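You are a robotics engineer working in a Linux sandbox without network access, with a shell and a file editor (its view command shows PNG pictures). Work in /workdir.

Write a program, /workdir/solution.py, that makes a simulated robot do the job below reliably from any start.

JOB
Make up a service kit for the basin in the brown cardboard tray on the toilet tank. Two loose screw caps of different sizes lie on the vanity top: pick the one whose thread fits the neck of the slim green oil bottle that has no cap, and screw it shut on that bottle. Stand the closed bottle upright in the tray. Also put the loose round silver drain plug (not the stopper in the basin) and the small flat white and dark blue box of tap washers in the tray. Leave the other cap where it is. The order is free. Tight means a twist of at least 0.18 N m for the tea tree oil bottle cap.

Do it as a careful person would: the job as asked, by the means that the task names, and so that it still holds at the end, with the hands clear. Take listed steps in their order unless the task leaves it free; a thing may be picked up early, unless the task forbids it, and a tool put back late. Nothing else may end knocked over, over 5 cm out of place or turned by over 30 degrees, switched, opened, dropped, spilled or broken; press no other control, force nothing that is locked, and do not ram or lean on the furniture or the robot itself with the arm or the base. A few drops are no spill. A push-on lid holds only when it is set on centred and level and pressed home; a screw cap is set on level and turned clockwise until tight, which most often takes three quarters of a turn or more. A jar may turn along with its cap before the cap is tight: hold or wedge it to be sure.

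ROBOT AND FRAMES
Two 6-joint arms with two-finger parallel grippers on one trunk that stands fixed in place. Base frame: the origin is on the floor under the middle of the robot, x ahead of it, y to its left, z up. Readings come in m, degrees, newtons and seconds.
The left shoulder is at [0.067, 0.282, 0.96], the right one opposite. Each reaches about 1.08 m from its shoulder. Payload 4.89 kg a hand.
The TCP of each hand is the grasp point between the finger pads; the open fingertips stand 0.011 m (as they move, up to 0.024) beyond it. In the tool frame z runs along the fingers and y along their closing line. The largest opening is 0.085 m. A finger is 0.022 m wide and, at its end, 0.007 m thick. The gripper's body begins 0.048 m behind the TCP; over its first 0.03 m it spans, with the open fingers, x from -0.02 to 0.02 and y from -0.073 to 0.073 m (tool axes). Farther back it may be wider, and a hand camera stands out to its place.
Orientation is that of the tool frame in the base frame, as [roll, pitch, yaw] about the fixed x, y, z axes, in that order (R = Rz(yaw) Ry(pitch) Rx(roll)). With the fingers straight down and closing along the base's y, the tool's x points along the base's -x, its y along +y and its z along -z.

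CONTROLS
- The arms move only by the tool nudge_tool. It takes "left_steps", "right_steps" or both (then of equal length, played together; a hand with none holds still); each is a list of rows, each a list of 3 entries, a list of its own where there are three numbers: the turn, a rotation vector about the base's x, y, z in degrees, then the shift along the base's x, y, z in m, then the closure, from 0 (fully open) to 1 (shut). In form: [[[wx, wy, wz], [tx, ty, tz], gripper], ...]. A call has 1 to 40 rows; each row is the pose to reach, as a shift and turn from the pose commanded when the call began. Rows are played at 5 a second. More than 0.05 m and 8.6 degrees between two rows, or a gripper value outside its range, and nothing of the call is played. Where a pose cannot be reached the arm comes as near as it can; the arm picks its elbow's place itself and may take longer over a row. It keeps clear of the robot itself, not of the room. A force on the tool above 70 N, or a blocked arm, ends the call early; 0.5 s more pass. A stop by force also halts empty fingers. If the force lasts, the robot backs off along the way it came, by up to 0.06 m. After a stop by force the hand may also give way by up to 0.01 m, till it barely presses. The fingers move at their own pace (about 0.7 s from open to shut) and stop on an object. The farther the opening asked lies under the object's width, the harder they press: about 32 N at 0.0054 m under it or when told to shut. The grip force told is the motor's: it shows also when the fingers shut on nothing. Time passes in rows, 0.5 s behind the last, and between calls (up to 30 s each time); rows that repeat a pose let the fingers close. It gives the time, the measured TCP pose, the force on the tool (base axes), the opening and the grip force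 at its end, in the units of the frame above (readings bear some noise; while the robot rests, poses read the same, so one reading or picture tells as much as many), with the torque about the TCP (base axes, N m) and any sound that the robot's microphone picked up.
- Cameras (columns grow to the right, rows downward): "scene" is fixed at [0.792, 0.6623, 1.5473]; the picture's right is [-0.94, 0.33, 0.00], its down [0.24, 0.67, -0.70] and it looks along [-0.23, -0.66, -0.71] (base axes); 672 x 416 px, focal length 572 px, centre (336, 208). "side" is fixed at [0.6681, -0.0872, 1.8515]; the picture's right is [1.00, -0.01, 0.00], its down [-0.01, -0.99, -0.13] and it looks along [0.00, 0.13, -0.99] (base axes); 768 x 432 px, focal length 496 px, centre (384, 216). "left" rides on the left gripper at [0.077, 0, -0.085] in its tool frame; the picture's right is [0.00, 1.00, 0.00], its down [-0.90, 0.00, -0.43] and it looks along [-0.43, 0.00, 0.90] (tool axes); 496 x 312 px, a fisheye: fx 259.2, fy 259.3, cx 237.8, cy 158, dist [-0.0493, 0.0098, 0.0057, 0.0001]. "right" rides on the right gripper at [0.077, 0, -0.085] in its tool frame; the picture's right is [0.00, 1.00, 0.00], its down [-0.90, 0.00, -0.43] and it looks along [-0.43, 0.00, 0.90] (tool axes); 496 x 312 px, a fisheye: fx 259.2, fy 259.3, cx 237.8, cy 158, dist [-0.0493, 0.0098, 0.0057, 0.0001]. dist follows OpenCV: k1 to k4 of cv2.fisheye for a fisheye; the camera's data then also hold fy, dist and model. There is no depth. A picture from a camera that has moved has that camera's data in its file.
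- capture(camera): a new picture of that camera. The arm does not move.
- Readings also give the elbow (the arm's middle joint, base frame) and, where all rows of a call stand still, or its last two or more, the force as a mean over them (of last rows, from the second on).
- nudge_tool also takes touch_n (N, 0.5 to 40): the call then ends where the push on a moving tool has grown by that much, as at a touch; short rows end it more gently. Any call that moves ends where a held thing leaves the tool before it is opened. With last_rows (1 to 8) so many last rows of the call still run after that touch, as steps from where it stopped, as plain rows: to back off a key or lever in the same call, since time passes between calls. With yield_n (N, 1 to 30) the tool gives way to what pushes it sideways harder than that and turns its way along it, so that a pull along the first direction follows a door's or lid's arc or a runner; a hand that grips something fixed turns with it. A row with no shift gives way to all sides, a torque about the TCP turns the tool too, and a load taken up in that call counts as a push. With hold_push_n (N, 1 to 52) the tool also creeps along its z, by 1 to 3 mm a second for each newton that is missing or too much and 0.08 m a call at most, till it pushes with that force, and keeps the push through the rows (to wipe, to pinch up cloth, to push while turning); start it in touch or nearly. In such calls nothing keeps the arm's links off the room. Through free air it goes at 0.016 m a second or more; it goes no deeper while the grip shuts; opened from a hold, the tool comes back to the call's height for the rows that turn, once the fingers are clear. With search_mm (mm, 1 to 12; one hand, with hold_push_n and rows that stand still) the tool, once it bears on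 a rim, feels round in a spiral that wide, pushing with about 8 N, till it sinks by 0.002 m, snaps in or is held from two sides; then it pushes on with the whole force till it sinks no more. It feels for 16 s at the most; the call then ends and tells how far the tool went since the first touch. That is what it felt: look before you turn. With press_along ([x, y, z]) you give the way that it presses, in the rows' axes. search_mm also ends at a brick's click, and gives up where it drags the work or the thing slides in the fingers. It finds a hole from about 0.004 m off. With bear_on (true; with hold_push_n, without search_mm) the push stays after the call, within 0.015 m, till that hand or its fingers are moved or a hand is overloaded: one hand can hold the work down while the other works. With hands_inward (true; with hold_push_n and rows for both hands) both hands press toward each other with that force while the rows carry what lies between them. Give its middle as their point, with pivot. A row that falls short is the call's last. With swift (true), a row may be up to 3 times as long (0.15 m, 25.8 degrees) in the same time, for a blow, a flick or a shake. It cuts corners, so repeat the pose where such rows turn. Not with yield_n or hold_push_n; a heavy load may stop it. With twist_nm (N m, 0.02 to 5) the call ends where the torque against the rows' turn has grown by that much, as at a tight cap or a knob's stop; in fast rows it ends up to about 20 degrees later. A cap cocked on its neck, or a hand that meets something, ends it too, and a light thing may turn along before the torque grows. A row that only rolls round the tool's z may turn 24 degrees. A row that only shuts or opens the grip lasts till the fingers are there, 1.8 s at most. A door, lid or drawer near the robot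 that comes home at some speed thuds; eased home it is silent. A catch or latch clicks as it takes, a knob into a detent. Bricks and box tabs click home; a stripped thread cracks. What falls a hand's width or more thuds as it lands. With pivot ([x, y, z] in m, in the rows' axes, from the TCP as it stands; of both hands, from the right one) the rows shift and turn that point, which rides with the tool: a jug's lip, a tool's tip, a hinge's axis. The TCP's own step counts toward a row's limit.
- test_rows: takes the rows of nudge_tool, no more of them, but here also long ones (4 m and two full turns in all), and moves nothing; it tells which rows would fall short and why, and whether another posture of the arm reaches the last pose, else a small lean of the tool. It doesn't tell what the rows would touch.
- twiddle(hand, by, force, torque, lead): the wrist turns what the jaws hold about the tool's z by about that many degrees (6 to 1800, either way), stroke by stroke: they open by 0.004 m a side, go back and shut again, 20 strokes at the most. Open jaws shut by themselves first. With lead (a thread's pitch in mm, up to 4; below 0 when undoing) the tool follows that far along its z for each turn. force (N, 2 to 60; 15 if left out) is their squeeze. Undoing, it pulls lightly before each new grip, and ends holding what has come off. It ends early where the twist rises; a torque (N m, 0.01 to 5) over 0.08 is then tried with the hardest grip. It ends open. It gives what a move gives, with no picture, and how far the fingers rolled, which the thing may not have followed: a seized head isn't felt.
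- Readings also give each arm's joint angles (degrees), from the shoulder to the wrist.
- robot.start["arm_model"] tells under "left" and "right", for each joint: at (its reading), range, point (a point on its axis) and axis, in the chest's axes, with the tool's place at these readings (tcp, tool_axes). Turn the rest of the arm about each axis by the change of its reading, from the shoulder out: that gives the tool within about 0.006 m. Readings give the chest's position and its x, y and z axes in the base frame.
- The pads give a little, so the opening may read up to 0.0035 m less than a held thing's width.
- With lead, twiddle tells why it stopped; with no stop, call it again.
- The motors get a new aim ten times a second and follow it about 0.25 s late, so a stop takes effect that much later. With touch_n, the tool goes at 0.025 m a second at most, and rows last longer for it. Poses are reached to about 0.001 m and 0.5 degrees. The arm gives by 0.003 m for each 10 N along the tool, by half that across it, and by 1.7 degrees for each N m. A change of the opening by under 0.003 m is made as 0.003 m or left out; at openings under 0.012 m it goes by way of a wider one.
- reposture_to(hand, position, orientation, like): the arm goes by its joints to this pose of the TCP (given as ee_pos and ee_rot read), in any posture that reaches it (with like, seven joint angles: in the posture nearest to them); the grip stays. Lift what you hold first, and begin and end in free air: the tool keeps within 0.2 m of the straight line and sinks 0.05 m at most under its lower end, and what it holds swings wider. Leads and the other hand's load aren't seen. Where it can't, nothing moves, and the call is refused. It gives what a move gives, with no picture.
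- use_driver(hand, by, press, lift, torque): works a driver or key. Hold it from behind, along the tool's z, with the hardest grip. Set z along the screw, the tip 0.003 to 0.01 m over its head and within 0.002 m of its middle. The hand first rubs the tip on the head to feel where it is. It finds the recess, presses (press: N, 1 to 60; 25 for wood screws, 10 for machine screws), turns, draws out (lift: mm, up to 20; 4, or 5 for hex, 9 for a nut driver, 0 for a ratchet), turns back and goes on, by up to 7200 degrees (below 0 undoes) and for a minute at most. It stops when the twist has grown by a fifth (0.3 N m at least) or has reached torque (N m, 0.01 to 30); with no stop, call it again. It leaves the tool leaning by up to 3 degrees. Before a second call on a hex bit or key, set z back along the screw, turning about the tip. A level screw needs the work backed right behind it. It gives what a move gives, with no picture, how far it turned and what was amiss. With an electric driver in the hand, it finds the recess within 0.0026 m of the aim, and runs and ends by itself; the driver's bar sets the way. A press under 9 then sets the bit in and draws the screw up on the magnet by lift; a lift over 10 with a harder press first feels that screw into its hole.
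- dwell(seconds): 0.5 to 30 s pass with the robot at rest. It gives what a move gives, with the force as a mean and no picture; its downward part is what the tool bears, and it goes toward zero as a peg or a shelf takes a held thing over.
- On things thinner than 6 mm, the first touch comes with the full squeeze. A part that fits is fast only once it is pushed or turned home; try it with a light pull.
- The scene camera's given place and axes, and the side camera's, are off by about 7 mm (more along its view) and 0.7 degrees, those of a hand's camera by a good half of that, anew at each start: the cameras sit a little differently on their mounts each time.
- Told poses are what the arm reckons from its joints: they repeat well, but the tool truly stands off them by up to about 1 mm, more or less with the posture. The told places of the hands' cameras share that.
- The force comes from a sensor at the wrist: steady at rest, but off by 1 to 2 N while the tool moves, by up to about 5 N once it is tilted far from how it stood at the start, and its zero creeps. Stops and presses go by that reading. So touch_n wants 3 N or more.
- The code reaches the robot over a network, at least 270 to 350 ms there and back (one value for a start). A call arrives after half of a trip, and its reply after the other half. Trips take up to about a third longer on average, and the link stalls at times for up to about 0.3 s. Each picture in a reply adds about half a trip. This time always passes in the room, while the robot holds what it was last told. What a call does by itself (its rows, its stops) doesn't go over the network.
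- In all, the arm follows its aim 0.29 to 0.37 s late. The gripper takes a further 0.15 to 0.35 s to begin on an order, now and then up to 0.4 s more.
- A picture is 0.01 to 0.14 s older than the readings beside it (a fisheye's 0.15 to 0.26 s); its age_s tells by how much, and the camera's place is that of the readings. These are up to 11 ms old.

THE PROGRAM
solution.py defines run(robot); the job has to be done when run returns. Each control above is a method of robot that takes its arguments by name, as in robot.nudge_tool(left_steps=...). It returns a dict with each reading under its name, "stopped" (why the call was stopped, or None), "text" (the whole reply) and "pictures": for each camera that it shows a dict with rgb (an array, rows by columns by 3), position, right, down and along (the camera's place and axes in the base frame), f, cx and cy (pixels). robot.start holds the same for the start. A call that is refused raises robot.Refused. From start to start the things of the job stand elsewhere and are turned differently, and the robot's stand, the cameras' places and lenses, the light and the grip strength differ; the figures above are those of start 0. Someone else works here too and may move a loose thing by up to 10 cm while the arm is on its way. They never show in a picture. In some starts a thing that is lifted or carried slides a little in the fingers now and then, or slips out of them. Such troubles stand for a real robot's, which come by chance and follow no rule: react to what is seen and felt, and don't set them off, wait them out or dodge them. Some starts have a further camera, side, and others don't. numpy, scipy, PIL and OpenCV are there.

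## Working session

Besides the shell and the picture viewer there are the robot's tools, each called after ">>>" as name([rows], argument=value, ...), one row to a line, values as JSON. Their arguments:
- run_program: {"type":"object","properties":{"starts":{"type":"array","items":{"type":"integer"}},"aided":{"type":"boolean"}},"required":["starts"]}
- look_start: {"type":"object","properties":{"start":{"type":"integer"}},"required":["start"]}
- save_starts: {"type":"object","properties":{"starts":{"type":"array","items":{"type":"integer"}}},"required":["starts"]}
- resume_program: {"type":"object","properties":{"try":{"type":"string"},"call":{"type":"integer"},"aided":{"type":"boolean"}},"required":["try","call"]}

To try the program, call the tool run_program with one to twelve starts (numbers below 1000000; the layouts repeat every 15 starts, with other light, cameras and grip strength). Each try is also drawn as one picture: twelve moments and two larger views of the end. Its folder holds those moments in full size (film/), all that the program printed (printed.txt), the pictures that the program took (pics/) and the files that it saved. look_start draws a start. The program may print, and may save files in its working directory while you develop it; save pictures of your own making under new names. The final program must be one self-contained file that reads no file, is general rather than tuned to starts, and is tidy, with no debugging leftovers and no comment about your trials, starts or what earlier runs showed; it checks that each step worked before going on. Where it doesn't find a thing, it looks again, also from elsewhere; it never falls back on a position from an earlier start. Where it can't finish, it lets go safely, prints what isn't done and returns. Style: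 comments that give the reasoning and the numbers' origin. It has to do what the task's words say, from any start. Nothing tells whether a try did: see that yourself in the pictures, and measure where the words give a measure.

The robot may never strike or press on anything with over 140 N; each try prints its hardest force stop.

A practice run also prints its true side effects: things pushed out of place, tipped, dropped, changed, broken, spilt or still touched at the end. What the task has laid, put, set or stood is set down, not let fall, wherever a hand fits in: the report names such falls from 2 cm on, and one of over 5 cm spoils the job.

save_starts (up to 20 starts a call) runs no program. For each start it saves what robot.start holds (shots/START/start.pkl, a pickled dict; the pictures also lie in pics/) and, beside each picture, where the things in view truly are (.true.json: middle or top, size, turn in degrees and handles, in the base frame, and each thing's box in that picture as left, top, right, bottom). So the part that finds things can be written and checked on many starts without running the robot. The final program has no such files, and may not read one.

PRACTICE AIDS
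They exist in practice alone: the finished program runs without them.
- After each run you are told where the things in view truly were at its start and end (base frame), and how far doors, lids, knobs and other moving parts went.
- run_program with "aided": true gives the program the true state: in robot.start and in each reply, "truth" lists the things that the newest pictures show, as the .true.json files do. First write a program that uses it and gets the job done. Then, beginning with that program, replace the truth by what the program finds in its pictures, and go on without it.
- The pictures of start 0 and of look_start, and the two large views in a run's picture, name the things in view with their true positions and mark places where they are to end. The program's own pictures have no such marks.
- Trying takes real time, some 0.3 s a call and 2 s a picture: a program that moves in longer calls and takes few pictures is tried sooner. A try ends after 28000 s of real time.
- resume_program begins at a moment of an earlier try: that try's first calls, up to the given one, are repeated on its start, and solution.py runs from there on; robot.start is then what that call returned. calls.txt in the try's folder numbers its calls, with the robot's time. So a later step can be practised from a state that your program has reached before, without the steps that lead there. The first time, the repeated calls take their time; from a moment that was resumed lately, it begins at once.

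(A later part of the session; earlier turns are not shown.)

```bash
cd /workdir && wc -l src/*.py && cat src/a_head.py && cat src/c_move.py
```

```text
  154 src/a_head.py
  337 src/b_see.py
  359 src/c_move.py
  584 src/d_job.py
 1434 total
"""Make up the service kit: drain plug, washer box and the capped oil bottle go into the tray.

The right hand puts the plug and the box in the tray. The left hand stands the bottle on the
vanity and holds it while the right hand screws the small cap on and then carries it over.
Everything is found with the two hand cameras, by fitting the things' outlines to edges in the
pictures. Every pick and every set-down is checked, and begun again from a fresh look if it failed.

Lengths are in m, angles in degrees, places in the base frame unless said otherwise.
"""

import itertools
from dataclasses import dataclass, field, replace

import cv2
import numpy as np
from scipy import ndimage
from scipy.spatial import KDTree
from scipy.spatial.transform import Rotation

# Heights of the furniture and sizes of the things, as measured on them.
TOP = 0.780                 # vanity top
TRAY_FLOOR = 0.723
TRAY_RIM = 0.755
TRAY_HALF = np.array([0.080, 0.150])
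BASKET_FOOT = 0.434         # from the vanity's front edge
BOX_HALF = np.array([0.0325, 0.045])
BOX_HEIGHT = 0.025
PLUG_RADIUS = 0.034
PLUG_HEIGHT = 0.027
BOTTLE_RADIUS = 0.0137
BOTTLE_LENGTH = 0.145
CLOSED_LENGTH = 0.150       # with the cap tight
CAP_RADIUS = 0.0098
CAP_HEIGHT = 0.020
CAP_SEAT = 0.012            # how far the cap slips over the neck before the thread takes
FULL_OPENING = 0.085

SIZES = {                   # half length, half width and height, standing upright
    'bottle': (BOTTLE_RADIUS, BOTTLE_RADIUS, BOTTLE_LENGTH),
    'closed bottle': (BOTTLE_RADIUS, BOTTLE_RADIUS, CLOSED_LENGTH),
    'box': (*BOX_HALF, BOX_HEIGHT),
    'plug': (PLUG_RADIUS, PLUG_RADIUS, PLUG_HEIGHT),
    'wide cap': (0.0175, 0.0175, CAP_HEIGHT),
    'cap': (CAP_RADIUS, CAP_RADIUS, CAP_HEIGHT),
}

X, Y, Z = np.eye(3)
DOWN = np.diag([-1.0, 1.0, -1.0])           # fingers down, closing along y, camera towards -x


class Setback(Exception):
    """A step did not work; it may be begun again from a fresh look."""


def turn(axis, degrees):
    return Rotation.from_rotvec(np.radians(degrees) * axis).as_matrix()


def unit(v):
    return v / np.linalg.norm(v, axis=-1, keepdims=True)


def wrap(degrees):
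    return (degrees + 180) % 360 - 180


def bearing(v):
    return np.degrees(np.arctan2(v[1], v[0]))


def rotation_between(start, end):
    return Rotation.from_matrix(end @ start.T).as_rotvec(degrees=True)


def along_edges(corners, spacing):
    """Points along a polyline, at most `spacing` apart."""
    return np.concatenate([np.linspace(a, b, 2 + int(np.linalg.norm(b - a) / spacing))
                           for a, b in zip(corners[:-1], corners[1:])])


@dataclass(frozen=True)
class Thing:
    """What was seen: the kind, the point of the support under its middle, and its turn about z."""
    kind: str
    at: np.ndarray
    yaw: float = 0.0

    @property
    def name(self):
        return self.kind.removeprefix('lying ').removeprefix('upturned ')

    @property
    def upright(self):
        return self.kind == self.name

    def frame(self):
        """The middle of its foot, and its axes with z from foot to top, whichever way up it is."""
        radius, _, height = SIZES[self.name]
        if self.kind.startswith('lying'):
            return self.world((-height / 2, 0, radius)), turn(Z, self.yaw) @ turn(Y, 90)
        if self.kind.startswith('upturned'):
            return self.world((0, 0, height)), turn(Z, self.yaw) @ turn(Y, 180)
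        return self.at, turn(Z, self.yaw)

    def world(self, points):
        return np.asarray(points) @ turn(Z, self.yaw).T + self.at

    def local(self, points):
        return (np.asarray(points) - self.at) @ turn(Z, self.yaw)

    def moved(self, dx, dy, dyaw=0.0):
        return replace(self, at=self.at + [dx, dy, 0], yaw=wrap(self.yaw + dyaw))


# ------------------------------------------------------------------------------------------------
# The hand's shape, in the tool frame
# ------------------------------------------------------------------------------------------------

def fingertip(opening):
    """How far the tips stand beyond the TCP: they swing out from 0.011 to 0.024 as they shut."""
    return np.interp(opening, [0.028, 0.040, 0.065, FULL_OPENING], [0.024, 0.023, 0.018, 0.011])


def prism(x0, x1, section):
    """Points on the sides of a (y, z) section drawn out from x0 to x1."""
    rim = along_edges(np.array(section + section[:1], float), 0.008)
    return np.array([(x, *p) for x in np.linspace(x0, x1, 3) for p in rim])


def finger_parts(opening):
    """Pad, pad carrier, inner and outer link of each finger; the knuckles span 0.073 a side when open."""
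    pad, tip, knuckle = opening / 2, fingertip(opening), 0.048 + 0.29 * opening
    one = [prism(-0.011, 0.011, [(pad, tip), (pad + 0.0075, tip), (pad + 0.0075, tip - 0.041), (pad, tip - 0.041)]),
           prism(-0.011, 0.011, [(pad + 0.004, tip - 0.011), (pad + 0.013, tip - 0.011), (pad + 0.018, tip - 0.045),
                                 (pad + 0.004, tip - 0.045)]),
           prism(-0.019, 0.019, [(pad + 0.001, tip - 0.042), (pad + 0.015, tip - 0.040), (0.020, -0.093), (0.006, -0.093)]),
           prism(-0.010, 0.010, [(pad + 0.010, tip - 0.045), (knuckle, -0.045), (knuckle, -0.093), (0.030, -0.093)])]
    return one + [part * [1, -1, 1] for part in one]


def slab(x0, x1, half_y, z0, z1):
    return prism(x0, x1, [(-half_y, z0), (half_y, z0), (half_y, z1), (-half_y, z1)])


HAND_BODY = np.concatenate([
    slab(-0.038, 0.038, 0.038, -0.075, -0.160),     # palm
    slab(-0.065, -0.038, 0.020, -0.070, -0.120),    # cable block opposite the camera
    slab(0.057, 0.100, 0.020, -0.075, -0.125),      # camera
    slab(-0.050, 0.050, 0.050, -0.160, -0.260),     # wrist
])


def hand_points(opening):
    return np.concatenate(finger_parts(opening) + [HAND_BODY])


# ------------------------------------------------------------------------------------------------
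# Grasps
# ------------------------------------------------------------------------------------------------

def hand_turn(yaw, pitch=0, roll=0):
    """Fingers down, then leant about their closing line by `pitch`, across it by `roll`, and turned by `yaw`."""
    return turn(Z, yaw) @ turn(X, roll) @ turn(Y, pitch) @ DOWN


def lean_and_yaw(tool):
    """The tool's orientation as a turn about the vertical followed by the least lean (a rotation vector)."""
    lean = Rotation.align_vectors(tool[:, 2], -Z)[0]
    return lean.as_rotvec(degrees=True), bearing(lean.inv().apply(-tool[:, 0]))


def outline(name):
    """Points on the sides of a thing, in its upright frame."""
    half_x, half_y, height = SIZES[name]
    if name == 'box':
        return np.concatenate([along_edges(rectangle(-half_x, half_x, -half_y, half_y, z), 0.008) for z in (0, height)])
    return lathe(*[(z, half_x) for z in np.linspace(0, height, 2 + int(height / 0.015))])[::2]


@dataclass(frozen=True)
class Grasp:
    """How a thing sits in the hand: its upright frame in the tool's frame."""
    kind: str
    foot: np.ndarray
    axes: np.ndarray

    @classmethod
    def of(cls, thing, tcp, tool):
        foot, axes = thing.frame()
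        return cls(thing.kind, (foot - tcp) @ tool, tool.T @ axes)

    @property
    def name(self):
        return Thing(self.kind, Z).name

    def holding(self, foot, axes):
        """The hand's pose that gives the thing this frame."""
        tool = axes @ self.axes.T
        return foot - tool @ self.foot, tool

    def on(self, thing):
        return self.holding(*thing.frame())

    def thing_at(self, kind, at, hand_yaw):
        """The thing at a place, turned so that the hand that holds it has the given yaw."""
        return Thing(kind, at, wrap(hand_yaw - lean_and_yaw(self.on(Thing(kind, at))[1])[1]))

    @property
    def by_body(self):
        """A bottle that is held below its shoulder."""
        return self.name.endswith('bottle') and -self.foot @ self.axes[:, 2] < 0.13

    @property
    def width(self):
        return 2 * BOTTLE_RADIUS if self.by_body else JAWS[self.name][1]

    def slid(self, across, deeper, tilt=0.0):
        """The grasp after the thing has moved between the pads, which leave it three ways to go."""
        pad, swing = 0.012 * Z, turn(Y, tilt)
        return replace(self, foot=pad + swing @ (self.foot - pad) + [across, 0, deeper], axes=swing @ self.axes)

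    def to_tool(self, points):
        return self.foot + points @ self.axes.T


# For each thing: the opening that passes round it, the width read on its top, and the opening that grips it.
# The carton gets the full squeeze from 0.005 under its width, and no more than that.
JAWS = {'plug': (0.040, 0.0205, 0.0), 'box': (0.077, 0.0655, 0.060), 'cap': (0.040, 0.020, 0.0),
        'bottle': (0.046, 0.014, 0.0), 'closed bottle': (0.044, 0.020, 0.0)}
STANDOFF = 0.045            # brings the open fingers clear of the thing
HOLD_HEIGHT = 0.072         # mid-body: clear of the right hand above, and the left one clears the top below
HOLD_PITCH = 80             # nearly level, with the wrist raised over the basin's rim
HOLD_YAWS = (65, 55, 75, 45, 85)    # the left hand comes from over the basin, where the right one never is


def from_above(thing, tool, point, lowest):
    """A grasp whose axis passes through a point of the thing, with the pads reaching down to `lowest`."""
    opening, width, _ = JAWS[thing.name]
    pads = np.concatenate([part for gap in (opening, width) for part in finger_parts(gap)[::4]])
    spare = point[2] + (pads @ tool[2]).min() - lowest
    return Grasp.of(thing, thing.world(point) - tool[:, 2] * spare / tool[2, 2], tool)


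def grasps(thing, facing, pitches):
    """The ways to take a thing from above, best first. `facing` is the yaw with the wrist at mid-range."""
    yaws = [facing + aside for aside in sorted(range(-150, 151, 15), key=abs)]
    if thing.kind == 'box':
        # Only its 0.065 side fits the jaws. Leaning across it keeps the knuckles off the basket; beyond
        # 12 degrees the higher pad would miss the box.
        return [from_above(thing, hand_turn(thing.yaw + yaw, pitch, roll), (0, y, BOX_HEIGHT / 2), 0.002)
                for roll in (0, 6, -6, 11, -11) for y in (0, -0.012, 0.012) for pitch in pitches for yaw in (-90, 90)]
    if thing.kind.startswith('lying'):
        # A positive pitch leans the hand towards the thing's top, so that it is above it once that is stood up.
        stations = [0.0] if thing.name == 'cap' else [0.0, -0.012, 0.012, -0.024, 0.024]
        return [from_above(thing, hand_turn(thing.yaw + yaw, sign * pitch), (x, 0, SIZES[thing.name][0]), 0.002)
                for yaw, sign in [(180, -1), (0, 1)] for pitch in pitches for x in stations]
    # Round things are taken by their top: the plug by its knob, above the dome, and a cap by its upper 0.016.
    height = SIZES[thing.name][2]
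    reach = 0.014 if thing.name == 'plug' else 0.016
    return [from_above(thing, hand_turn(yaw, pitch), (0, 0, height - reach / 2), height - reach)
            for pitch in pitches for yaw in yaws]


def tipping_grasps(bottle):
    """Grasps for standing a lying bottle up: the hand leans towards the neck, and so ends leaning the other way.

    With much more lean the hand's cable block would touch the neck; with much less, its camera would end on the top.
    The first station is the centre of mass, about which the bottle has no cause to swing.
    """
    return [from_above(bottle, hand_turn(bottle.yaw, pitch), (x, 0, BOTTLE_RADIUS), 0.002)
            for x in (-0.015, -0.024, 0.0) for pitch in (40, 35) if not bottle.upright]


def side_grasps(bottle):
    """The left hand's holds on the standing bottle, which lies 0.011 beyond the TCP, mid-pad."""
    tools = [hand_turn(yaw, HOLD_PITCH) for yaw in HOLD_YAWS]
    return [Grasp.of(bottle, bottle.at + HOLD_HEIGHT * Z - 0.011 * tool[:, 2], tool) for tool in tools]


def quarter_turned(grasp):
    """The grasp by which to put a cap down a quarter turn nearer to upright: upturned, lying, standing."""
    kind = 'cap' if grasp.axes[2, 2] < 0 else 'lying cap'           # the hand has to end above it
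    if grasp.kind != 'lying cap':
        # It is round: count its turn so that it will lie with the hand above it.
        grasp = replace(grasp, axes=grasp.axes @ turn(Z, bearing(grasp.axes[2])))
    if kind == grasp.kind:
        return grasp
    # The hand turns by 75 degrees only, which keeps its camera off the top; the cap tips the rest.
    up_now, up_then = (grasp.axes @ Thing(k, Z).frame()[1][2] for k in (grasp.kind, kind))
    swing = turn(unit(np.cross(up_then, up_now)), 15)
    middle = grasp.to_tool(CAP_HEIGHT / 2 * Z)
    return Grasp(kind, middle + swing @ (grasp.foot - middle), swing @ grasp.axes)


def grasp_seen(view, grasp, guesses, spread):
    """The grasp that best explains the picture, from guesses (across, deeper, tilt), and the fit's quality."""
    pattern = PATTERNS[grasp.name]
    image, fits = view.channel(pattern.channel), []
    for guess in guesses:
        x, quality, visible = fit_edges(
            view, image, pattern, lambda x: view.tcp + grasp.slid(*(guess + x)).to_tool(pattern.vertices) @ view.tool.T,
            spread, (8, 5, 3, 2, 2))
        fits.append((quality * min(1.0, visible / 0.3), guess + x))
    quality, x = max(fits, key=lambda fit: fit[0])
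    return grasp.slid(*x), quality


# ------------------------------------------------------------------------------------------------
# Moving
# ------------------------------------------------------------------------------------------------

class Hand:
    """One arm: its readings, its moves and its camera."""

    def __init__(self, robot, readings, side):
        self.robot, self.readings, self.side = robot, readings, side
        self.base = np.array([0.060, 0.420 if side == 'left' else -0.420, 0.960])       # on the first joint's axis
        self.opening = FULL_OPENING     # as last told to the fingers
        self.mount = 0 * Z              # the camera's offset from its told place
        self.grasp = None

    def reading(self, name):
        return np.array(self.readings[f'{self.side}_{name}'])

    @property
    def tcp(self):
        return self.reading('ee_pos')

    @property
    def tool(self):
        return Rotation.from_euler('xyz', self.reading('ee_rot'), degrees=True).as_matrix()

    @property
    def width(self):
        return float(self.reading('gripper_width'))

    # The arm's lengths below are those of robot.start['arm_model'].

    def facing(self, place):
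        """The way the arm points with its wrist there, 0.133 beside its plane: the yaw at which the roll is zero."""
        way = place - self.base
        return bearing(way) + np.sign(self.base[1]) * np.degrees(np.arcsin(0.133 / np.hypot(*way[:2])))

    def posture(self, tcp, tool):
        """The first joint's angle, the distance that upper arm and forearm have to span, and the last joint's angle."""
        wrist = tcp - 0.242 * tool[:, 2]
        pan = self.facing(wrist)
        plane = turn(Z, pan)
        link = unit(np.cross(tool[:, 2], plane[:, 1]) + 1e-9)
        out, _, up = (wrist - 0.1 * link - self.base) @ plane
        return pan, np.hypot(out, up), bearing(-link @ tool)

    def may_reach(self, tcp, tool):
        """A quick sieve before asking the robot: the arm spans 0.817, rolls to 175, and meets the trunk at 57 inwards."""
        pan, span, roll = self.posture(tcp, tool)
        return span < 0.810 and abs(roll) < 173 and -pan * np.sign(self.base[1]) < 60

    def wrist_angles(self, tcp, tool):
        """The lean and the yaw, the latter counted so that turning between two yaws stays within the wrist's range."""
        (lean, yaw), (pan, _, roll) = lean_and_yaw(tool), self.posture(tcp, tool)
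        return lean, pan + roll + wrap(yaw - pan - roll)

    def glide(self, places, tool, step=0.025):
        """Poses from here through the places, turning evenly on the way, as the wrist's range allows."""
        places = np.array([self.tcp, *places])
        way = np.cumsum(np.r_[0, np.linalg.norm(np.diff(places, axis=0), axis=1) + 1e-6])
        (lean, yaw), (end_lean, end_yaw) = self.wrist_angles(self.tcp, self.tool), self.wrist_angles(places[-1], tool)
        count = 1 + int(max(way[-1] / step, (np.linalg.norm(end_lean - lean) + abs(end_yaw - yaw)) / 7))
        return [(np.array([np.interp(share * way[-1], way, axis) for axis in places.T]),
                 turn(lean + share * (end_lean - lean), 1) @ hand_turn(yaw + share * (end_yaw - yaw)))
                for share in np.arange(1, count + 1) / count]

    def tipping(self, goal):
        """Poses that bring the held, level bottle over the goal and into line with it, and then tip it upright."""
        half = BOTTLE_LENGTH / 2
        start, yaw = self.tcp + self.tool @ self.grasp.to_tool(half * Z), self.wrist_angles(self.tcp, self.tool)[1]
        level, upright = np.r_[goal.at[:2], start[2]], goal.at + (half + 0.012) * Z
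        count = 2 + int(max(np.linalg.norm(level - start) / 0.02, abs(goal.yaw - yaw) / 7))
        way = [(start + share * (level - start), turn(Z, yaw + share * (goal.yaw - yaw)) @ turn(Y, 90))
               for share in np.linspace(0, 1, count)[1:]]
        way += [(level + np.cos(np.radians(tilt)) * (upright - level), turn(Z, goal.yaw) @ turn(Y, tilt))
                for tilt in np.linspace(90, 0, 14)[1:]]
        return [self.grasp.holding(middle - half * axes[:, 2], axes) for middle, axes in way]

    def top_grasps(self, thing):
        return grasps(thing, self.facing(thing.at), (0, 18, -18, 28, -28)) if thing.upright else []

    def rows(self, steps):
        closure = 1 - self.opening / FULL_OPENING
        return {f'{self.side}_steps': [[np.asarray(spin, float).tolist(), np.asarray(shift, float).tolist(), closure]
                                       for spin, shift in steps]}

    def steps_to(self, poses):
        """Turns and shifts from here. Past half a turn the rotation vector has to grow on, not flip over."""
        steps, spin = [], 0 * Z
        for tcp, tool in poses:
            short = rotation_between(self.tool, tool)
            long = short - 360 * unit(short + 1e-9)
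            spin = long if np.linalg.norm(long - spin) < np.linalg.norm(short - spin) else short
            steps.append((spin, tcp - self.tcp))
        return steps

    def can_follow(self, poses):
        few = self.steps_to(poses)[::-max(3, 1 + len(poses) // 30)][::-1]
        return 'every row is in reach' in self.robot.test_rows(**self.rows(few))['text']

    def play(self, steps, **options):
        """Run rows of (turn, shift); true if something stopped them. Fingers that have shut further hold nothing."""
        self.readings.update(self.robot.nudge_tool(**self.rows(steps), **options))
        if self.grasp and self.width < self.opening + 0.002:
            name, self.grasp = self.grasp.name, None
            raise Setback(f'the {name} slipped out')
        return bool(self.readings['stopped'])

    def follow(self, poses):
        """Go through free air, 30 rows at a time."""
        for first in range(0, len(poses), 30):
            part = poses[first:first + 30]
            if self.play(self.steps_to(part)):
                raise Setback(f"the {self.side} hand was stopped: {self.readings['stopped']}")
            tcp, tool = part[-1]
            if np.linalg.norm(self.tcp - tcp) > 0.005 or np.linalg.norm(rotation_between(self.tool, tool)) > 3:
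                raise Setback(f'the {self.side} hand fell short')

    def move(self, tcp, tool=None, step=0.015):
        self.follow(self.glide([tcp], self.tool if tool is None else tool, step))

    def feel(self, tcp, force):
        """Go slowly towards a place; true if the push grew by `force` on the way."""
        step = max(0.005, np.linalg.norm(tcp - self.tcp) / 30)
        return self.play(self.steps_to(self.glide([tcp], self.tool, step)), touch_n=force)

    @property
    def roll(self):
        """With the fingers down: how far the wrist is from mid-range, anticlockwise seen from above."""
        return self.posture(self.tcp, self.tool)[2]

    def roll_to(self, roll, per_row=8, **options):
        """Turn about the vertical through the TCP; true if stopped."""
        angles = np.linspace(0, roll - self.roll, 2 + int(abs(roll - self.roll) / per_row))[1:]
        return self.play([(angle * Z, 0 * Z) for angle in angles], **options)

    def unwind(self, tcp):
        """Go by the joints to a place with the fingers down, in the kind of posture that the arm began in."""
        self.readings.update(self.robot.reposture_to(hand=self.side, position=tcp.tolist(), orientation=[180, 0, 180],
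                                                     like=list(self.robot.start[f'{self.side}_joint angles'])))

    def set_jaws(self, opening):
        if opening != self.opening:
            self.opening = opening
            self.play([(0 * Z, 0 * Z)])

    def release(self, opening):
        """Open by a little first, so that the thing settles between the pads, then fully, and back off."""
        self.grasp = None
        if self.width + 0.012 < opening:
            self.set_jaws(self.width + 0.007)
        self.set_jaws(opening)
        self.play(self.steps_to(self.glide([self.tcp - STANDOFF * self.tool[:, 2]], self.tool, 0.015)))

    def look(self):
        picture = self.robot.capture(camera=self.side)['pictures'][self.side]
        return View(picture, self.tcp, self.tool, self.width, self.mount)


@dataclass(frozen=True)
class Block:
    """Something to keep clear of: a rounded rectangle in a frame, from the floor up to `top`."""
    frame: Thing
    x: tuple
    y: tuple
    top: float
    corner: float = 0.0
    hollow: bool = False

    @classmethod
    def round(cls, thing, radius, top):
        return cls(thing, (-radius, radius), (-radius, radius), top, radius)

    @classmethod
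    def of(cls, thing):
        half_x, half_y, height = SIZES[thing.name]
        if thing.kind.startswith('lying'):
            half_x, height = height / 2, 2 * half_y
        elif thing.kind != 'box':
            return cls.round(thing, half_x, thing.at[2] + height)
        return cls(thing, (-half_x, half_x), (-half_y, half_y), thing.at[2] + height)

    def distance(self, points):
        """How far the points are from the block; below zero inside it."""
        low, high = np.transpose([self.x, self.y])
        out = np.abs(self.frame.local(points)[..., :2] - (low + high) / 2) - (high - low) / 2 + self.corner
        beside = np.linalg.norm(np.maximum(out, 0), axis=-1) + np.minimum(out.max(-1), 0) - self.corner
        if self.hollow:
            beside = np.abs(beside) - 0.003
        above = points[..., 2] - self.top
        return np.hypot(np.maximum(beside, 0), np.maximum(above, 0)) + np.minimum(np.maximum(beside, above), 0)


def clearances(points, poses, obstacles):
    """For each pose of the tool, the least distance of its points from the obstacles."""
    places = np.array([tcp + points @ tool.T for tcp, tool in poses])
    return np.min([obstacle.distance(places).min(1) for obstacle in obstacles], 0)


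class OtherHand:
    """The other hand as an obstacle; 0.01 is taken off for the gaps between its points."""

    def __init__(self, hand):
        self.tree = KDTree(hand.tcp + hand_points(hand.width) @ hand.tool.T)

    def distance(self, points):
        return np.minimum(self.tree.query(points, distance_upper_bound=0.04)[0], 0.04) - 0.01
```

```bash
cd /workdir && sed -n 1,420p src/d_job.py
```

```text
# ------------------------------------------------------------------------------------------------
# The job
# ------------------------------------------------------------------------------------------------

LIFT = 0.030                # clears all that lies about; things are carried low so that a fall does no harm
MARGIN = 0.002              # the least room for the hand at a pick or a set-down, which go by touch
TRIES = 7
REST = {'left': np.array([0.50, 0.47, 1.05]), 'right': np.array([0.52, -0.20, 1.05])}
MIDDLE = (0.20, 0.09)       # of the free strip of the vanity, between its edge and the basin
STAND = (0.18, 0.12)        # on the vanity: there both hands reach the standing bottle
# Along the tray the plug, the bottle and the box lie 0.03 apart, with the bottle nearer the robot for reach.
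SLOTS = {'plug': (0.0, -0.088), 'closed bottle': (-0.02, -0.008), 'box': (0.0, 0.078)}
STROKE = 150                # the wrist rolls 175 to either side; this leaves some for the last tightening
TIGHT = 0.26                # N m: 0.18 is asked, the reading is noisy by 0.02, and the hold slips near 0.4
TIGHT_ENOUGH = 0.21         # where the fingers slip before that


class Job:
    """What is known of the room, and the steps of the job."""

    def __init__(self, robot):
        readings = dict(robot.start)
        self.robot = robot
        self.left, self.right = Hand(robot, readings, 'left'), Hand(robot, readings, 'right')
        self.vanity = self.tray = None
        self.things = {}                # by name, the things that rest where they were last seen
        self.loose = ['bottle', 'box', 'plug', 'wide cap', 'cap']       # all that is to be looked for
        self.delivered = set()          # set down in the tray by hand
        self.margin = MARGIN

    # ---- The room ----

    def obstacles(self, hand, *but):
        """The furniture by its measured offsets, the other hand, and the loose things."""
        blocks = [
            Block(self.vanity, (BASKET_FOOT - 0.006, 0.6), (-0.05, 0.175), 0.90),       # it leans out over its foot
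            Block(self.vanity, (BASKET_FOOT, 0.6), (-0.04, 0.175), 1.04),               # the bottles in it
            Block(self.vanity, (0.365, 0.6), (0.23, 0.8), 0.96),            # soap and tap
            Block(self.vanity, (0.585, 1.0), (-1.0, 1.0), 2.0),             # wall
            Block(self.vanity, (0.078, 0.532), (0.172, 0.72), TOP + 0.004, 0.227),      # basin
            OtherHand(self.left if hand is self.right else self.right)]
        if self.tray:
            blocks += [Block(self.tray, TRAY_HALF[0] * np.array([-1, 1]), TRAY_HALF[1] * np.array([-1, 1]), TRAY_RIM,
                             hollow=True),
                       Block(self.tray, (-0.08, 0.1), (-0.4, -0.195), 0.85)]            # jug
        return blocks + [Block.of(thing) for name, thing in self.things.items() if name not in but]

    def on_vanity(self, thing):
        """On the flat of the top, which leaves out the stopper in the basin."""
        x, y, _ = self.vanity.local(thing.at)
        return 0 < x < BASKET_FOOT and y > 0 and np.hypot((x - 0.305) / 0.21, (y - 0.445) / 0.26) > 1

    def in_tray(self, thing):
        return (np.abs(self.tray.local(thing.at)[:2]) < TRAY_HALF).all()

    def vanity_places(self, near):
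        """Places on the vanity, nearest first: 0.06 from its edges, and with room for a hand round bottle and cap."""
        places = [self.vanity.world((x, y, 0)) for x in np.arange(0.06, 0.35, 0.02) for y in np.arange(0.06, 0.23, 0.02)]
        return sorted(filter(lambda place: self.away_from(place, 'bottle', 'cap'), places),
                      key=lambda place: np.linalg.norm(self.vanity.local(place)[:2] - near))

    def away_from(self, place, *names):
        return all(Block.of(self.things[name]).distance(place) > 0.07 for name in names if name in self.things)

    # ---- Getting about ----

    def shape(self, hand):
        """The hand and what it holds, as points in the tool's frame."""
        held = [hand.grasp.to_tool(outline(hand.grasp.name))] if hand.grasp else []
        return np.concatenate([hand_points(hand.width)] + held)

    def routes(self, hand, tcp, tool):
        """Ways there that keep clear of everything, lowest first; only their ends may be tight."""
        points = self.shape(hand)
        obstacles = self.obstacles(hand) + [Block(self.vanity, (0, 0.6), (0, 1.0), TOP)]
        ends = [(hand.tcp, hand.tool), (tcp, tool)]
        room_at_ends = clearances(points, ends, obstacles)
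        if room_at_ends[1] < 0.002 or not hand.may_reach(tcp, tool):
            return
        # Between the vanity and the tray the way leads round the basket's front corner.
        corners = [[(0.31, 0.02), (0.35, -0.11)], [(0.25, 0.0), (0.30, -0.16)]]
        detours = [[]] + [corner[::1 if tcp[1] < hand.tcp[1] else -1] for corner in corners]
        for wanted, rise, detour, drop in itertools.product((0.02, 0.008), (0, 0.02, 0.05, 0.09, 0.14, 0.22), detours, (0, 1)):
            level = [hand.tcp, *(self.vanity.world((*xy, 0)) for xy in detour)] + [tcp] * drop
            poses = hand.glide([(x, y, hand.tcp[2] + rise) for x, y, _ in level] + [tcp], tool)
            places = np.array([place for place, _ in poses])
            needed = np.min([room + 0.2 * np.linalg.norm(places - place, axis=1)
                             for room, (place, _) in zip(room_at_ends, ends)], 0)
            if (all(hand.may_reach(*pose) for pose in poses[2:])
                    and (clearances(points, poses, obstacles) > np.minimum(needed, wanted) - 0.002).all()):
                yield poses

    def get_to(self, hand, tcp, tool, next_poses=()):
        """Go there if the arm can, and can go on through the next poses; otherwise stay and return false."""
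        for poses in itertools.islice(self.routes(hand, tcp, tool), 2):
            if hand.can_follow(poses + list(next_poses)):
                hand.follow(poses)
                return True
        return False

    def travel(self, hand, tcp, tool):
        if not self.get_to(hand, tcp, tool):
            raise Setback(f'the {hand.side} hand has no free way')

    def rest(self, hand):
        tcp = REST[hand.side]
        if np.linalg.norm(hand.tcp - tcp) > 0.01 and not self.get_to(hand, tcp, DOWN):
            hand.feel(np.r_[hand.tcp[:2], tcp[2]], 15)
            hand.unwind(tcp)

    def room_for(self, hand, grasp, thing, obstacles):
        """The clearance of the open hand on its way to or from the thing, and of the thing if it is being put."""
        tcp, tool = grasp.on(thing)
        points = hand_points(JAWS[thing.name][0])
        if not hand.may_reach(tcp, tool) or (points @ tool[2]).min() + tcp[2] < thing.at[2] - 0.002:
            return -1.0
        room = clearances(points, [(tcp - back * tool[:, 2], tool) for back in (0, STANDOFF / 2, STANDOFF)], obstacles)
        if hand.grasp:
            # What is put down has to leave room for the fingers of later picks, too.
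            room = np.r_[room, clearances(grasp.to_tool(outline(thing.name)), [(tcp, tool)], obstacles) / 2]
        return room.min()

    def roomy(self, hand, options, obstacles):
        """The (grasp, thing) options that have room: first those with plenty, in the given order, then the tighter."""
        tight = []
        for option in options:
            room = self.room_for(hand, *option, obstacles)
            if room > 0.010:
                yield option
            elif room > self.margin:
                tight.append((room, option))
        enough = max((room for room, _ in tight), default=0) - 0.0015
        yield from (option for _, option in sorted(tight, key=lambda entry: -min(entry[0], enough)))

    def approach(self, hand, options, obstacles):
        """Go to just before the first option that has room and is in reach, and return it."""
        for grasp, thing in itertools.islice(self.roomy(hand, options, obstacles), 25):
            tcp, tool = grasp.on(thing)
            if self.get_to(hand, tcp + LIFT * Z if hand.grasp else tcp - STANDOFF * tool[:, 2], tool, [(tcp, tool)]):
                return grasp, thing
        raise Setback(f'there is no room for the {hand.side} hand')

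    def can_take(self, hand, thing, ways, *ignored):
        return any(self.roomy(hand, [(way, thing) for way in ways(thing)], self.obstacles(hand, thing.name, *ignored)))

    # ---- Finding ----

    def find_vanity(self):
        """At the height at which the hands begin, the way is free of all furniture."""
        for x, y in [(0.47, 0.15), (0.42, 0.08), (0.50, 0.22)]:
            self.right.move(np.array([x, y, 1.05]), DOWN, 0.03)
            vanity = spot(self.right.look(), ['vanity'], np.array([x - 0.08, y - 0.05, TOP]), 0.14)
            if vanity:
                return vanity
        raise Setback('the vanity is not to be seen')

    def calibrate(self, hand):
        """Find the camera's true place, with the white basin behind the fingers."""
        hand.mount, hand.opening, fits = 0 * Z, 0.04, []
        for x, y, yaw in [(0.08, 0.17, 55), (0.06, 0.16, 75), (0.14, 0.14, 75), (0.06, 0.12, 45)]:
            if self.get_to(hand, self.vanity.world((x, y, 0.18)), hand_turn(yaw)):
                fits.append(mount_error(hand.look()))
                if fits[-1][1] > 0.85:
                    break
        error, quality = max(fits, key=lambda fit: fit[1], default=(None, 0))
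        if quality < 0.6:
            raise Setback(f'the {hand.side} camera does not see its fingers')
        hand.mount, hand.opening = error, FULL_OPENING

    def get_bearings(self):
        """Find the vanity, roughly at first and again with the camera made true, and then the tray."""
        self.left.move(REST['left'], DOWN, 0.03)
        self.vanity = self.find_vanity()
        self.calibrate(self.right)
        self.vanity = self.find_vanity()
        for x, y in [(0.34, -0.30), (0.30, -0.22), (0.30, -0.38)]:
            if not self.tray:
                self.travel(self.right, self.vanity.world((x, y, 0.20)), DOWN)
                self.tray = spot(self.right.look(), ['tray'], self.vanity.world((x + 0.12, y, TRAY_FLOOR - TOP)), 0.12)
        if not self.tray:
            raise Setback('the tray is not to be seen')
        self.calibrate(self.left)

    def sight(self, view, name, around, radius):
        """Look for a thing round a point of the vanity or the tray, but not where another is known to be."""
        supported = self.on_vanity if around[2] > TRAY_RIM else self.in_tray
        known = self.things.get(name)
        taken = [Block.of(thing) for thing in self.things.values() if thing is not known]
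        thing = spot(view, [kind for kind in PATTERNS if Thing(kind, Z).name == name], around, radius,
                     lambda thing: supported(thing) and all(block.distance(thing.at) > 0.003 for block in taken),
                     known if known and known.at[2] == around[2] else None)
        return right_way_round(view, thing, known) if thing and name == 'cap' else thing

    def take_stock(self, view, around, radius):
        """Note all the things that the view shows round a point, and return their names."""
        seen = set()
        for name in self.loose:
            known = self.things.get(name)
            thing = None if name in self.delivered and around[2] > TRAY_RIM else self.sight(view, name, around, radius)
            if thing:
                seen.add(name)
                # From afar a cap looks the same whichever way up: what was seen close by still holds.
                if not (name == 'cap' and known and np.linalg.norm(known.at - thing.at) < 0.006):
                    self.things[name] = thing
        return seen

    def see_again(self, hand, name):
        """Look for a thing round the place where it was, from where the hand is."""
        thing = self.sight(hand.look(), name, self.things[name].at, 0.12)
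        if not thing:
            del self.things[name]
            raise Setback(f'the {name} is not where it should be')
        self.things[name] = thing
        return thing

    def find(self, name):
        """Look from one place after another till the thing is seen; it may have been moved or dropped."""
        views = [(self.vanity.world((x, y, z)), hand_turn(yaw), self.vanity.world((*middle, 0)), 0.22)
                 for x, y, z, yaw, middle in [(0.12, 0.06, 0.24, 10, (0.21, 0.15)), (0.24, 0.06, 0.20, 0, (0.22, 0.15)),
                                              (0.08, 0.12, 0.19, 50, (0.15, 0.15)), (0.06, 0.24, 0.24, 60, (0.12, 0.36))]]
        if name == 'box':
            views[:2] = views[1::-1]            # it lies at the back
        first = 0 if name in self.delivered else 2
        views[first:first] = [(self.tray.world((x, y, z)), hand_turn(yaw), self.tray.at, 0.15)
                              for x, y, z, yaw in [(-0.115, 0, 0.25, 0), (-0.10, -0.06, 0.23, 25), (-0.10, 0.05, 0.23, -25)]]
        hand = self.right
        self.rest(self.left)
        hand.opening = FULL_OPENING
        for tcp, tool, around, radius in views:
            if self.get_to(hand, tcp, tool) and name in self.take_stock(hand.look(), around, radius):
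                return self.things[name]
        # Something may have been taken for another thing, or be noted where it no longer is: begin afresh.
        self.things = {other: thing for other, thing in self.things.items() if other in self.delivered - {name}}
        self.delivered.discard(name)
        raise Setback(f'the {name} is not to be seen')

    def is_free(self, name, ways, *ignored):
        """Whether the right hand can take the thing. Only a close look can say no: a far one is off by some mm."""
        hand, thing = self.right, self.things.get(name) or self.find(name)
        self.rest(self.left)
        if self.can_take(hand, thing, ways, *ignored):
            return True
        if any(self.get_to(hand, thing.at + 0.09 * Z, hand_turn(yaw, pitch)) for pitch in (0, -20) for yaw in (0, 60, -60)):
            thing = self.see_again(hand, name)
        return self.can_take(hand, thing, ways, *ignored)

    # ---- Picking and putting ----

    def take(self, hand, name, ways):
        """Close the fingers on a thing. `ways` gives the grasps for the place where it is."""
        opening, _, grip = JAWS[name]
        hand.set_jaws(opening)
        for _ in range(6):
            aimed = self.things[name]
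            grasp, _ = self.approach(hand, [(way, aimed) for way in ways(aimed)], self.obstacles(hand, name))
            # The thing may have been moved meanwhile, so go on only when a close look agrees with the aim.
            thing = self.see_again(hand, name)
            if len(PATTERNS[thing.kind].yaws) == 1:
                thing = replace(thing, yaw=aimed.yaw)
            if (thing.kind == aimed.kind and np.linalg.norm(thing.at - aimed.at) < 0.005
                    and abs(wrap(thing.yaw - aimed.yaw)) < 4
                    and self.room_for(hand, grasp, thing, self.obstacles(hand, name)) > self.margin / 2):
                break
        else:
            raise Setback(f'the {name} does not keep still')

        tcp, tool = grasp.on(thing)
        hand.move(tcp - 0.8 * STANDOFF * tool[:, 2], tool)
        try:
            if hand.feel(tcp, 5) and np.linalg.norm(hand.tcp - tcp) > 0.003:
                self.margin = min(self.margin + 0.004, 0.010)
                raise Setback(f'the fingers met something at the {name}')
            still, quality, _ = refine(hand.look(), thing)
            if quality < 0.3 or np.linalg.norm(still.at - thing.at) > 0.004:
                raise Setback(f'the {name} has moved')
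            hand.set_jaws(grip)
            if abs(hand.width - grasp.width) > 0.003:
                raise Setback(f'the grip on the {name} has the wrong width')
        except Setback:
            hand.release(opening)
            raise
        hand.grasp, self.margin = grasp, MARGIN

    def lift(self, hand):
        del self.things[hand.grasp.name]
        self.delivered.discard(hand.grasp.name)
        hand.move(hand.tcp + LIFT * Z, step=0.01)

    def bring(self, hand, goals):
        """Bring the held thing to just above the first of the goals that has room, and return that."""
        return self.approach(hand, ((hand.grasp, goal) for goal in goals), self.obstacles(hand))[1]

    def set_down(self, hand, goal):
        """Lower the held thing by touch onto the goal below it, let go, and see that it is there."""
        name, into_tray = goal.name, goal.at[2] < TRAY_RIM
        if goal.kind in ('bottle', 'closed bottle'):
            # It topples from 9 degrees on, so see how it hangs: it may have slid or swung in the fingers.
            down = -hand.grasp.axes[:, 2]
            slides = (0, 0.012, 0.024) if hand.grasp.by_body else (0, 0.008)
            guesses = [np.array([s * down[0], s * down[2], tilt]) for s in slides for tilt in (0, 8, -8)]
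            seen, quality = grasp_seen(hand.look(), hand.grasp, guesses, [0.004, 0.004, 3])
            if quality > 0.35:
                hand.grasp = seen
            tcp, tool = hand.grasp.on(goal)
            hand.move(np.r_[tcp[:2], max(hand.tcp[2], tcp[2] + 0.008)], tool)
        tcp, _ = hand.grasp.on(goal)
        hand.feel(tcp - 0.03 * Z, 4)
        if hand.tcp[2] > tcp[2] + 0.003:
            # It has met the support early, by one edge: a firmer push lays it flat before the fingers open.
            hand.feel(tcp - 0.003 * Z, 10)
        if into_tray and hand.tcp[2] > tcp[2] + 0.022:
            hand.move(hand.tcp + STANDOFF * Z)
            raise Setback(f'the {name} has met something above the floor of the tray')
        self.things[name] = goal
        if into_tray:
            self.delivered.add(name)
        hand.release(JAWS[name][0])
        if self.see_again(hand, name).upright != goal.upright:
            raise Setback(f'the {name} has toppled')

    def put_aside(self, hand, near=MIDDLE):
        """Set the held thing down on the vanity; one that lies gets its top towards the robot, or the nearest to that."""
        kind = hand.grasp.kind
        self.set_down(hand, self.bring(hand, (
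            Thing(kind, place, 180 + yaw) if kind.startswith('lying') else hand.grasp.thing_at(kind, place, yaw)
            for place in self.vanity_places(near) for yaw in (0, 45, 90, -45, 135, -90, 180, -135))))

    def let_go(self):
        """Put down whatever the hands hold, on the vanity, and bring them to rest."""
        for hand in (self.right, self.left):
            for _ in range(3):
                try:
                    if hand.grasp and hand.grasp.name in self.things:
                        hand.release(JAWS[hand.grasp.name][0])
                    elif hand.grasp:
                        self.put_aside(hand)
                    if self.vanity:
                        self.rest(hand)
                    break
                except (Setback, self.robot.Refused) as why:
                    print(f'While letting go: {why}.')

    def persist(self, step, *args):
        """Do a step; after a setback free both hands and begin it again. True once it has worked."""
        for _ in range(TRIES):
            try:
                step(*args)
                return True
            except (Setback, self.robot.Refused) as why:
                print(f'Setback: {why}.')
                self.let_go()
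        return False

    # ---- The bottle and its cap ----

    def stand_bottle(self, name):
        """Take the lying bottle, swing it round level, and tip it up with its foot just above the vanity.

        Its neck points at the basket while it tips: should it slip, it falls along the free top and not over an edge.
        """
        hand = self.left
        self.rest(self.right)
        if not (self.on_vanity(self.things[name]) and self.can_take(hand, self.things[name], tipping_grasps)):
            self.rest(hand)
            self.take(self.right, name, lambda bottle: [] if bottle.upright else grasps(bottle, 0, (0, 20, -20)))
            self.lift(self.right)
            self.set_down(self.right, self.bring(self.right, (
                Thing(f'lying {name}', place, yaw) for place in self.vanity_places(STAND) for yaw in (0, -150, 150))))
            self.rest(self.right)
        self.take(hand, name, tipping_grasps)
        self.lift(hand)
        obstacles = self.obstacles(hand)
        goals = (Thing(name, place, self.vanity.yaw + yaw) for place in self.vanity_places(STAND) for yaw in (0, 20, -20))
        options = self.roomy(hand, ((hand.grasp, goal) for goal in goals if self.holds(goal)), obstacles)
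        for _, goal in itertools.islice(options, 25):
            poses = hand.tipping(goal)
            if clearances(self.shape(hand), poses, obstacles).min() > MARGIN and hand.can_follow(poses):
                hand.follow(poses)
                return self.set_down(hand, goal)
        raise Setback('there is no room to stand the bottle up')

    def holds(self, bottle):
        """The left hand's holds on the bottle, if it stands where the right hand can get at both it and the cap."""
        fit = bottle.upright and self.away_from(bottle.at, 'cap') and self.right.may_reach(bottle.at + 0.21 * Z, DOWN)
        return side_grasps(bottle) if fit else []

    def hold_bottle(self):
        """Stand the bottle on the vanity and hold it from the side, which keeps its neck at a known height."""
        hand = self.left
        if not (self.things.get('bottle') or self.find('bottle')).upright:
            self.stand_bottle('bottle')
        self.rest(self.right)
        if not self.can_take(hand, self.things['bottle'], self.holds):
            self.take(hand, 'bottle', hand.top_grasps)
            self.lift(hand)
            self.put_aside(hand, STAND)
        self.take(hand, 'bottle', self.holds)

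    def ready_cap(self):
        """See to it that the cap stands on its open end, where the right hand can take it from straight above."""
        hand = self.right
        for _ in range(4):
            if self.is_free('cap', self.cap_grasps, 'bottle'):
                return
            self.take(hand, 'cap', lambda cap: grasps(cap, hand.facing(cap.at), (35, -35)))
            self.lift(hand)
            hand.grasp = quarter_turned(hand.grasp)
            self.put_aside(hand, (0.10, 0.08))
        raise Setback('the cap will not stand')

    def cap_grasps(self, cap):
        return grasps(cap, self.right.facing(cap.at), [0]) if cap.upright else []

    def seat_cap(self):
        """Set the held cap over the neck, till it rests on the thread."""
        hand, left = self.right, self.left
        bottle = self.things['bottle']
        tool = hand_turn(hand.facing(bottle.at) + STROKE)
```

```bash
cd /workdir && sed -n 420,600p src/d_job.py
```

```text
        tool = hand_turn(hand.facing(bottle.at) + STROKE)
        for _ in range(3):
            # From a little aside the camera sees both the cap and, against the white top, the neck.
            over = bottle.at + (BOTTLE_LENGTH + hand.grasp.foot[2] + 0.02) * Z
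            self.travel(hand, over + 0.045 * tool[:, 1], tool)
            view = hand.look()
            seen, quality = grasp_seen(view, hand.grasp, [0 * Z], [0.0002, 0.003, 0.1])
            if quality < 0.4 or not 0.024 < seen.foot[2] < 0.037:
                raise Setback('the cap has slid in the fingers')
            view.hide_fingers(left.tcp, left.tool, left.width)
            measured, quality, _ = refine(view, bottle)
            if quality > 0.35 and np.linalg.norm(measured.at - bottle.at) < 0.006:
                bottle = measured
            on_rim = bottle.at + BOTTLE_LENGTH * Z - tool @ seen.foot
            for height in (0.012, 0.007):                       # the second, short move ends more exactly
                hand.move(on_rim + height * Z, tool)
            hand.feel(on_rim - (CAP_SEAT + 0.005) * Z, 4)
            seated = max(hand.tcp[2], on_rim[2]) - CAP_SEAT + 0.004
            if hand.tcp[2] > seated:
                hand.play([(0 * Z, 0 * Z)] * 2, hold_push_n=8, search_mm=6)
            if hand.tcp[2] < seated:
                return
            hand.move(np.r_[hand.tcp[:2], over[2]])
        raise Setback('the cap does not go onto the neck')

    def twist(self):
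        """The torque with which the cap resists being screwed down, as the mean of three readings."""
        torques = []
        for _ in range(3):
            self.right.readings.update(self.robot.dwell(seconds=0.5))
            torques.append(self.right.reading('wrist_torque')[2])
        return np.mean(torques)

    def regrip_cap(self, roll):
        hand = self.right
        grasp, hand.grasp = hand.grasp, None
        hand.set_jaws(0.032)
        hand.roll_to(roll, 20)
        hand.grasp = grasp
        hand.set_jaws(0.0)

    def screw_cap(self):
        """Turn the seated cap clockwise under a light push until it is tight."""
        hand, zero = self.right, self.twist()
        for stroke in range(3):
            if stroke:
                self.regrip_cap(STROKE)
            if hand.roll_to(-STROKE + 10, hold_push_n=5, twist_nm=0.15):
                if stroke == 0 and hand.roll > 0:
                    break                       # it resists within half a turn, so it is cocked
                # The stop comes late and springs back: go on in small steps, reading the twist at rest.
                twists = [self.twist() - zero]
                while twists[-1] < TIGHT and len(twists) < 10:
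                    hand.roll_to(hand.roll - 3)
                    twists.append(self.twist() - zero)
                if max(twists) > TIGHT_ENOUGH:
                    return
                break
        self.take_cap_off()
        raise Setback('the cap did not come tight')

    def take_cap_off(self):
        """Undo the cap until a light pull lifts it; if it never does, leave it on the neck."""
        hand = self.right
        for _ in range(4):
            hand.roll_to(STROKE + 10)
            if not hand.feel(hand.tcp + 0.03 * Z, 6):
                return
            self.regrip_cap(-STROKE + 10)
        hand.release(JAWS['cap'][0])

    def close_bottle(self):
        self.ready_cap()
        self.hold_bottle()
        self.take(self.right, 'cap', self.cap_grasps)
        self.lift(self.right)
        self.seat_cap()
        self.screw_cap()
        bottle = replace(self.things.pop('bottle'), kind='closed bottle')
        self.things['closed bottle'] = bottle = replace(bottle, at=np.r_[self.right.tcp[:2], TOP])
        self.loose = ['closed bottle', 'box', 'plug', 'wide cap']
        self.right.grasp = Grasp.of(bottle, self.right.tcp, self.right.tool)

    # ---- The kit ----

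    def draw_box_clear(self):
        """Where the fingers have no room round the box, draw it onto the free top with a fingertip on its lid."""
        hand, box = self.right, self.things['box']
        obstacles = self.obstacles(hand, 'box')
        shifts = [0.04 * turn(Z, angle)[0] for angle in range(0, 360, 30)]
        shifts = [shift for shift in shifts if 0.04 < self.vanity.local(box.at + shift)[1] < 0.13]
        shift = max(shifts, default=0 * Z, key=lambda shift: clearances(
            outline('box'), [(box.at + shift, turn(Z, box.yaw))], obstacles)[0])
        hand.set_jaws(0.0)
        for yaw, pitch in itertools.product((0, 45, -45, 90), (-25, -35)):
            tool = hand_turn(yaw, pitch)
            tcp = box.at + BOX_HEIGHT * Z - fingertip(0.0) * tool[:, 2]
            if self.get_to(hand, tcp + 0.025 * Z, tool, [(tcp, tool)]):
                if hand.feel(tcp - 0.005 * Z, 4):
                    hand.play([(0 * Z, share * shift) for share in np.linspace(0, 1, 11)], hold_push_n=6,
                              press_along=[0, 0, -1])
                hand.move(hand.tcp + STANDOFF * Z)
                self.find('box')
                return

    def deliver(self, name):
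        """Bring a thing to its place in the tray, unless it is seen to be there."""
        hand = self.right
        if self.left.grasp:
            self.left.release(JAWS['bottle'][0])
        if not hand.grasp:
            thing = self.find(name)
            if name in self.delivered and thing.upright and self.in_tray(thing):
                return
            if not thing.upright:
                self.stand_bottle(name)
                self.rest(self.left)
            if name == 'box' and not self.in_tray(thing) and not self.is_free(name, hand.top_grasps):
                self.draw_box_clear()
            self.take(hand, name, hand.top_grasps)
        self.lift(hand)
        for _ in range(3):
            goal = self.bring(hand, self.tray_goals(hand.grasp))
            tray = spot(hand.look(), ['tray'], self.tray.at, 0.10, expected=self.tray)
            if not tray or np.linalg.norm(tray.at - self.tray.at) < 0.008:
                return self.set_down(hand, goal)
            self.follow_tray(tray)
        raise Setback('the tray does not keep still')

    def tray_goals(self, grasp):
        """The held thing in its own slot, and then all over the tray, in case that is taken."""
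        name, slot = grasp.name, SLOTS[grasp.name]
        grid = [(x, y) for x in (-0.03, -0.015, 0.0, 0.015) for y in np.arange(-0.11, 0.111, 0.02)]
        for x, y in sorted([slot, *grid], key=lambda xy: np.hypot(*np.subtract(xy, slot))):
            place = self.tray.world((x, y, 0))
            if name == 'box':
                yield from (Thing(name, place, self.tray.yaw + yaw) for yaw in (0, 180, 90, -90))
            else:
                yield from (grasp.thing_at(name, place, yaw) for yaw in (0, 30, -30, 90, -90, 150, -150))

    def follow_tray(self, tray):
        """The tray has been moved, and with it what it holds."""
        for name, thing in self.things.items():
            if self.in_tray(thing):
                self.things[name] = Thing(thing.kind, tray.world(self.tray.local(thing.at)), thing.yaw + tray.yaw - self.tray.yaw)
        self.tray = tray


def run(robot):
    job = Job(robot)
    if not job.persist(job.get_bearings):
        print('Not done: nothing was moved, since the vanity or the tray could not be made out.')
        return
    for name in ('plug', 'box'):
        job.persist(job.deliver, name)
    closed = job.persist(job.close_bottle)
    if closed:
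        job.persist(job.deliver, 'closed bottle')
    # One more look at each: a later set-down may have disturbed it, or made room for another try.
    kit = [name for name in SLOTS if name in job.loose and job.persist(job.deliver, name)]
    job.let_go()
    if not closed:
        print('Not done: the cap is not tight on the bottle.')
    for name in SLOTS:
        print(f'The {name} is in the tray.' if name in kit else f'Not done: the {name} is not in the tray.')
```

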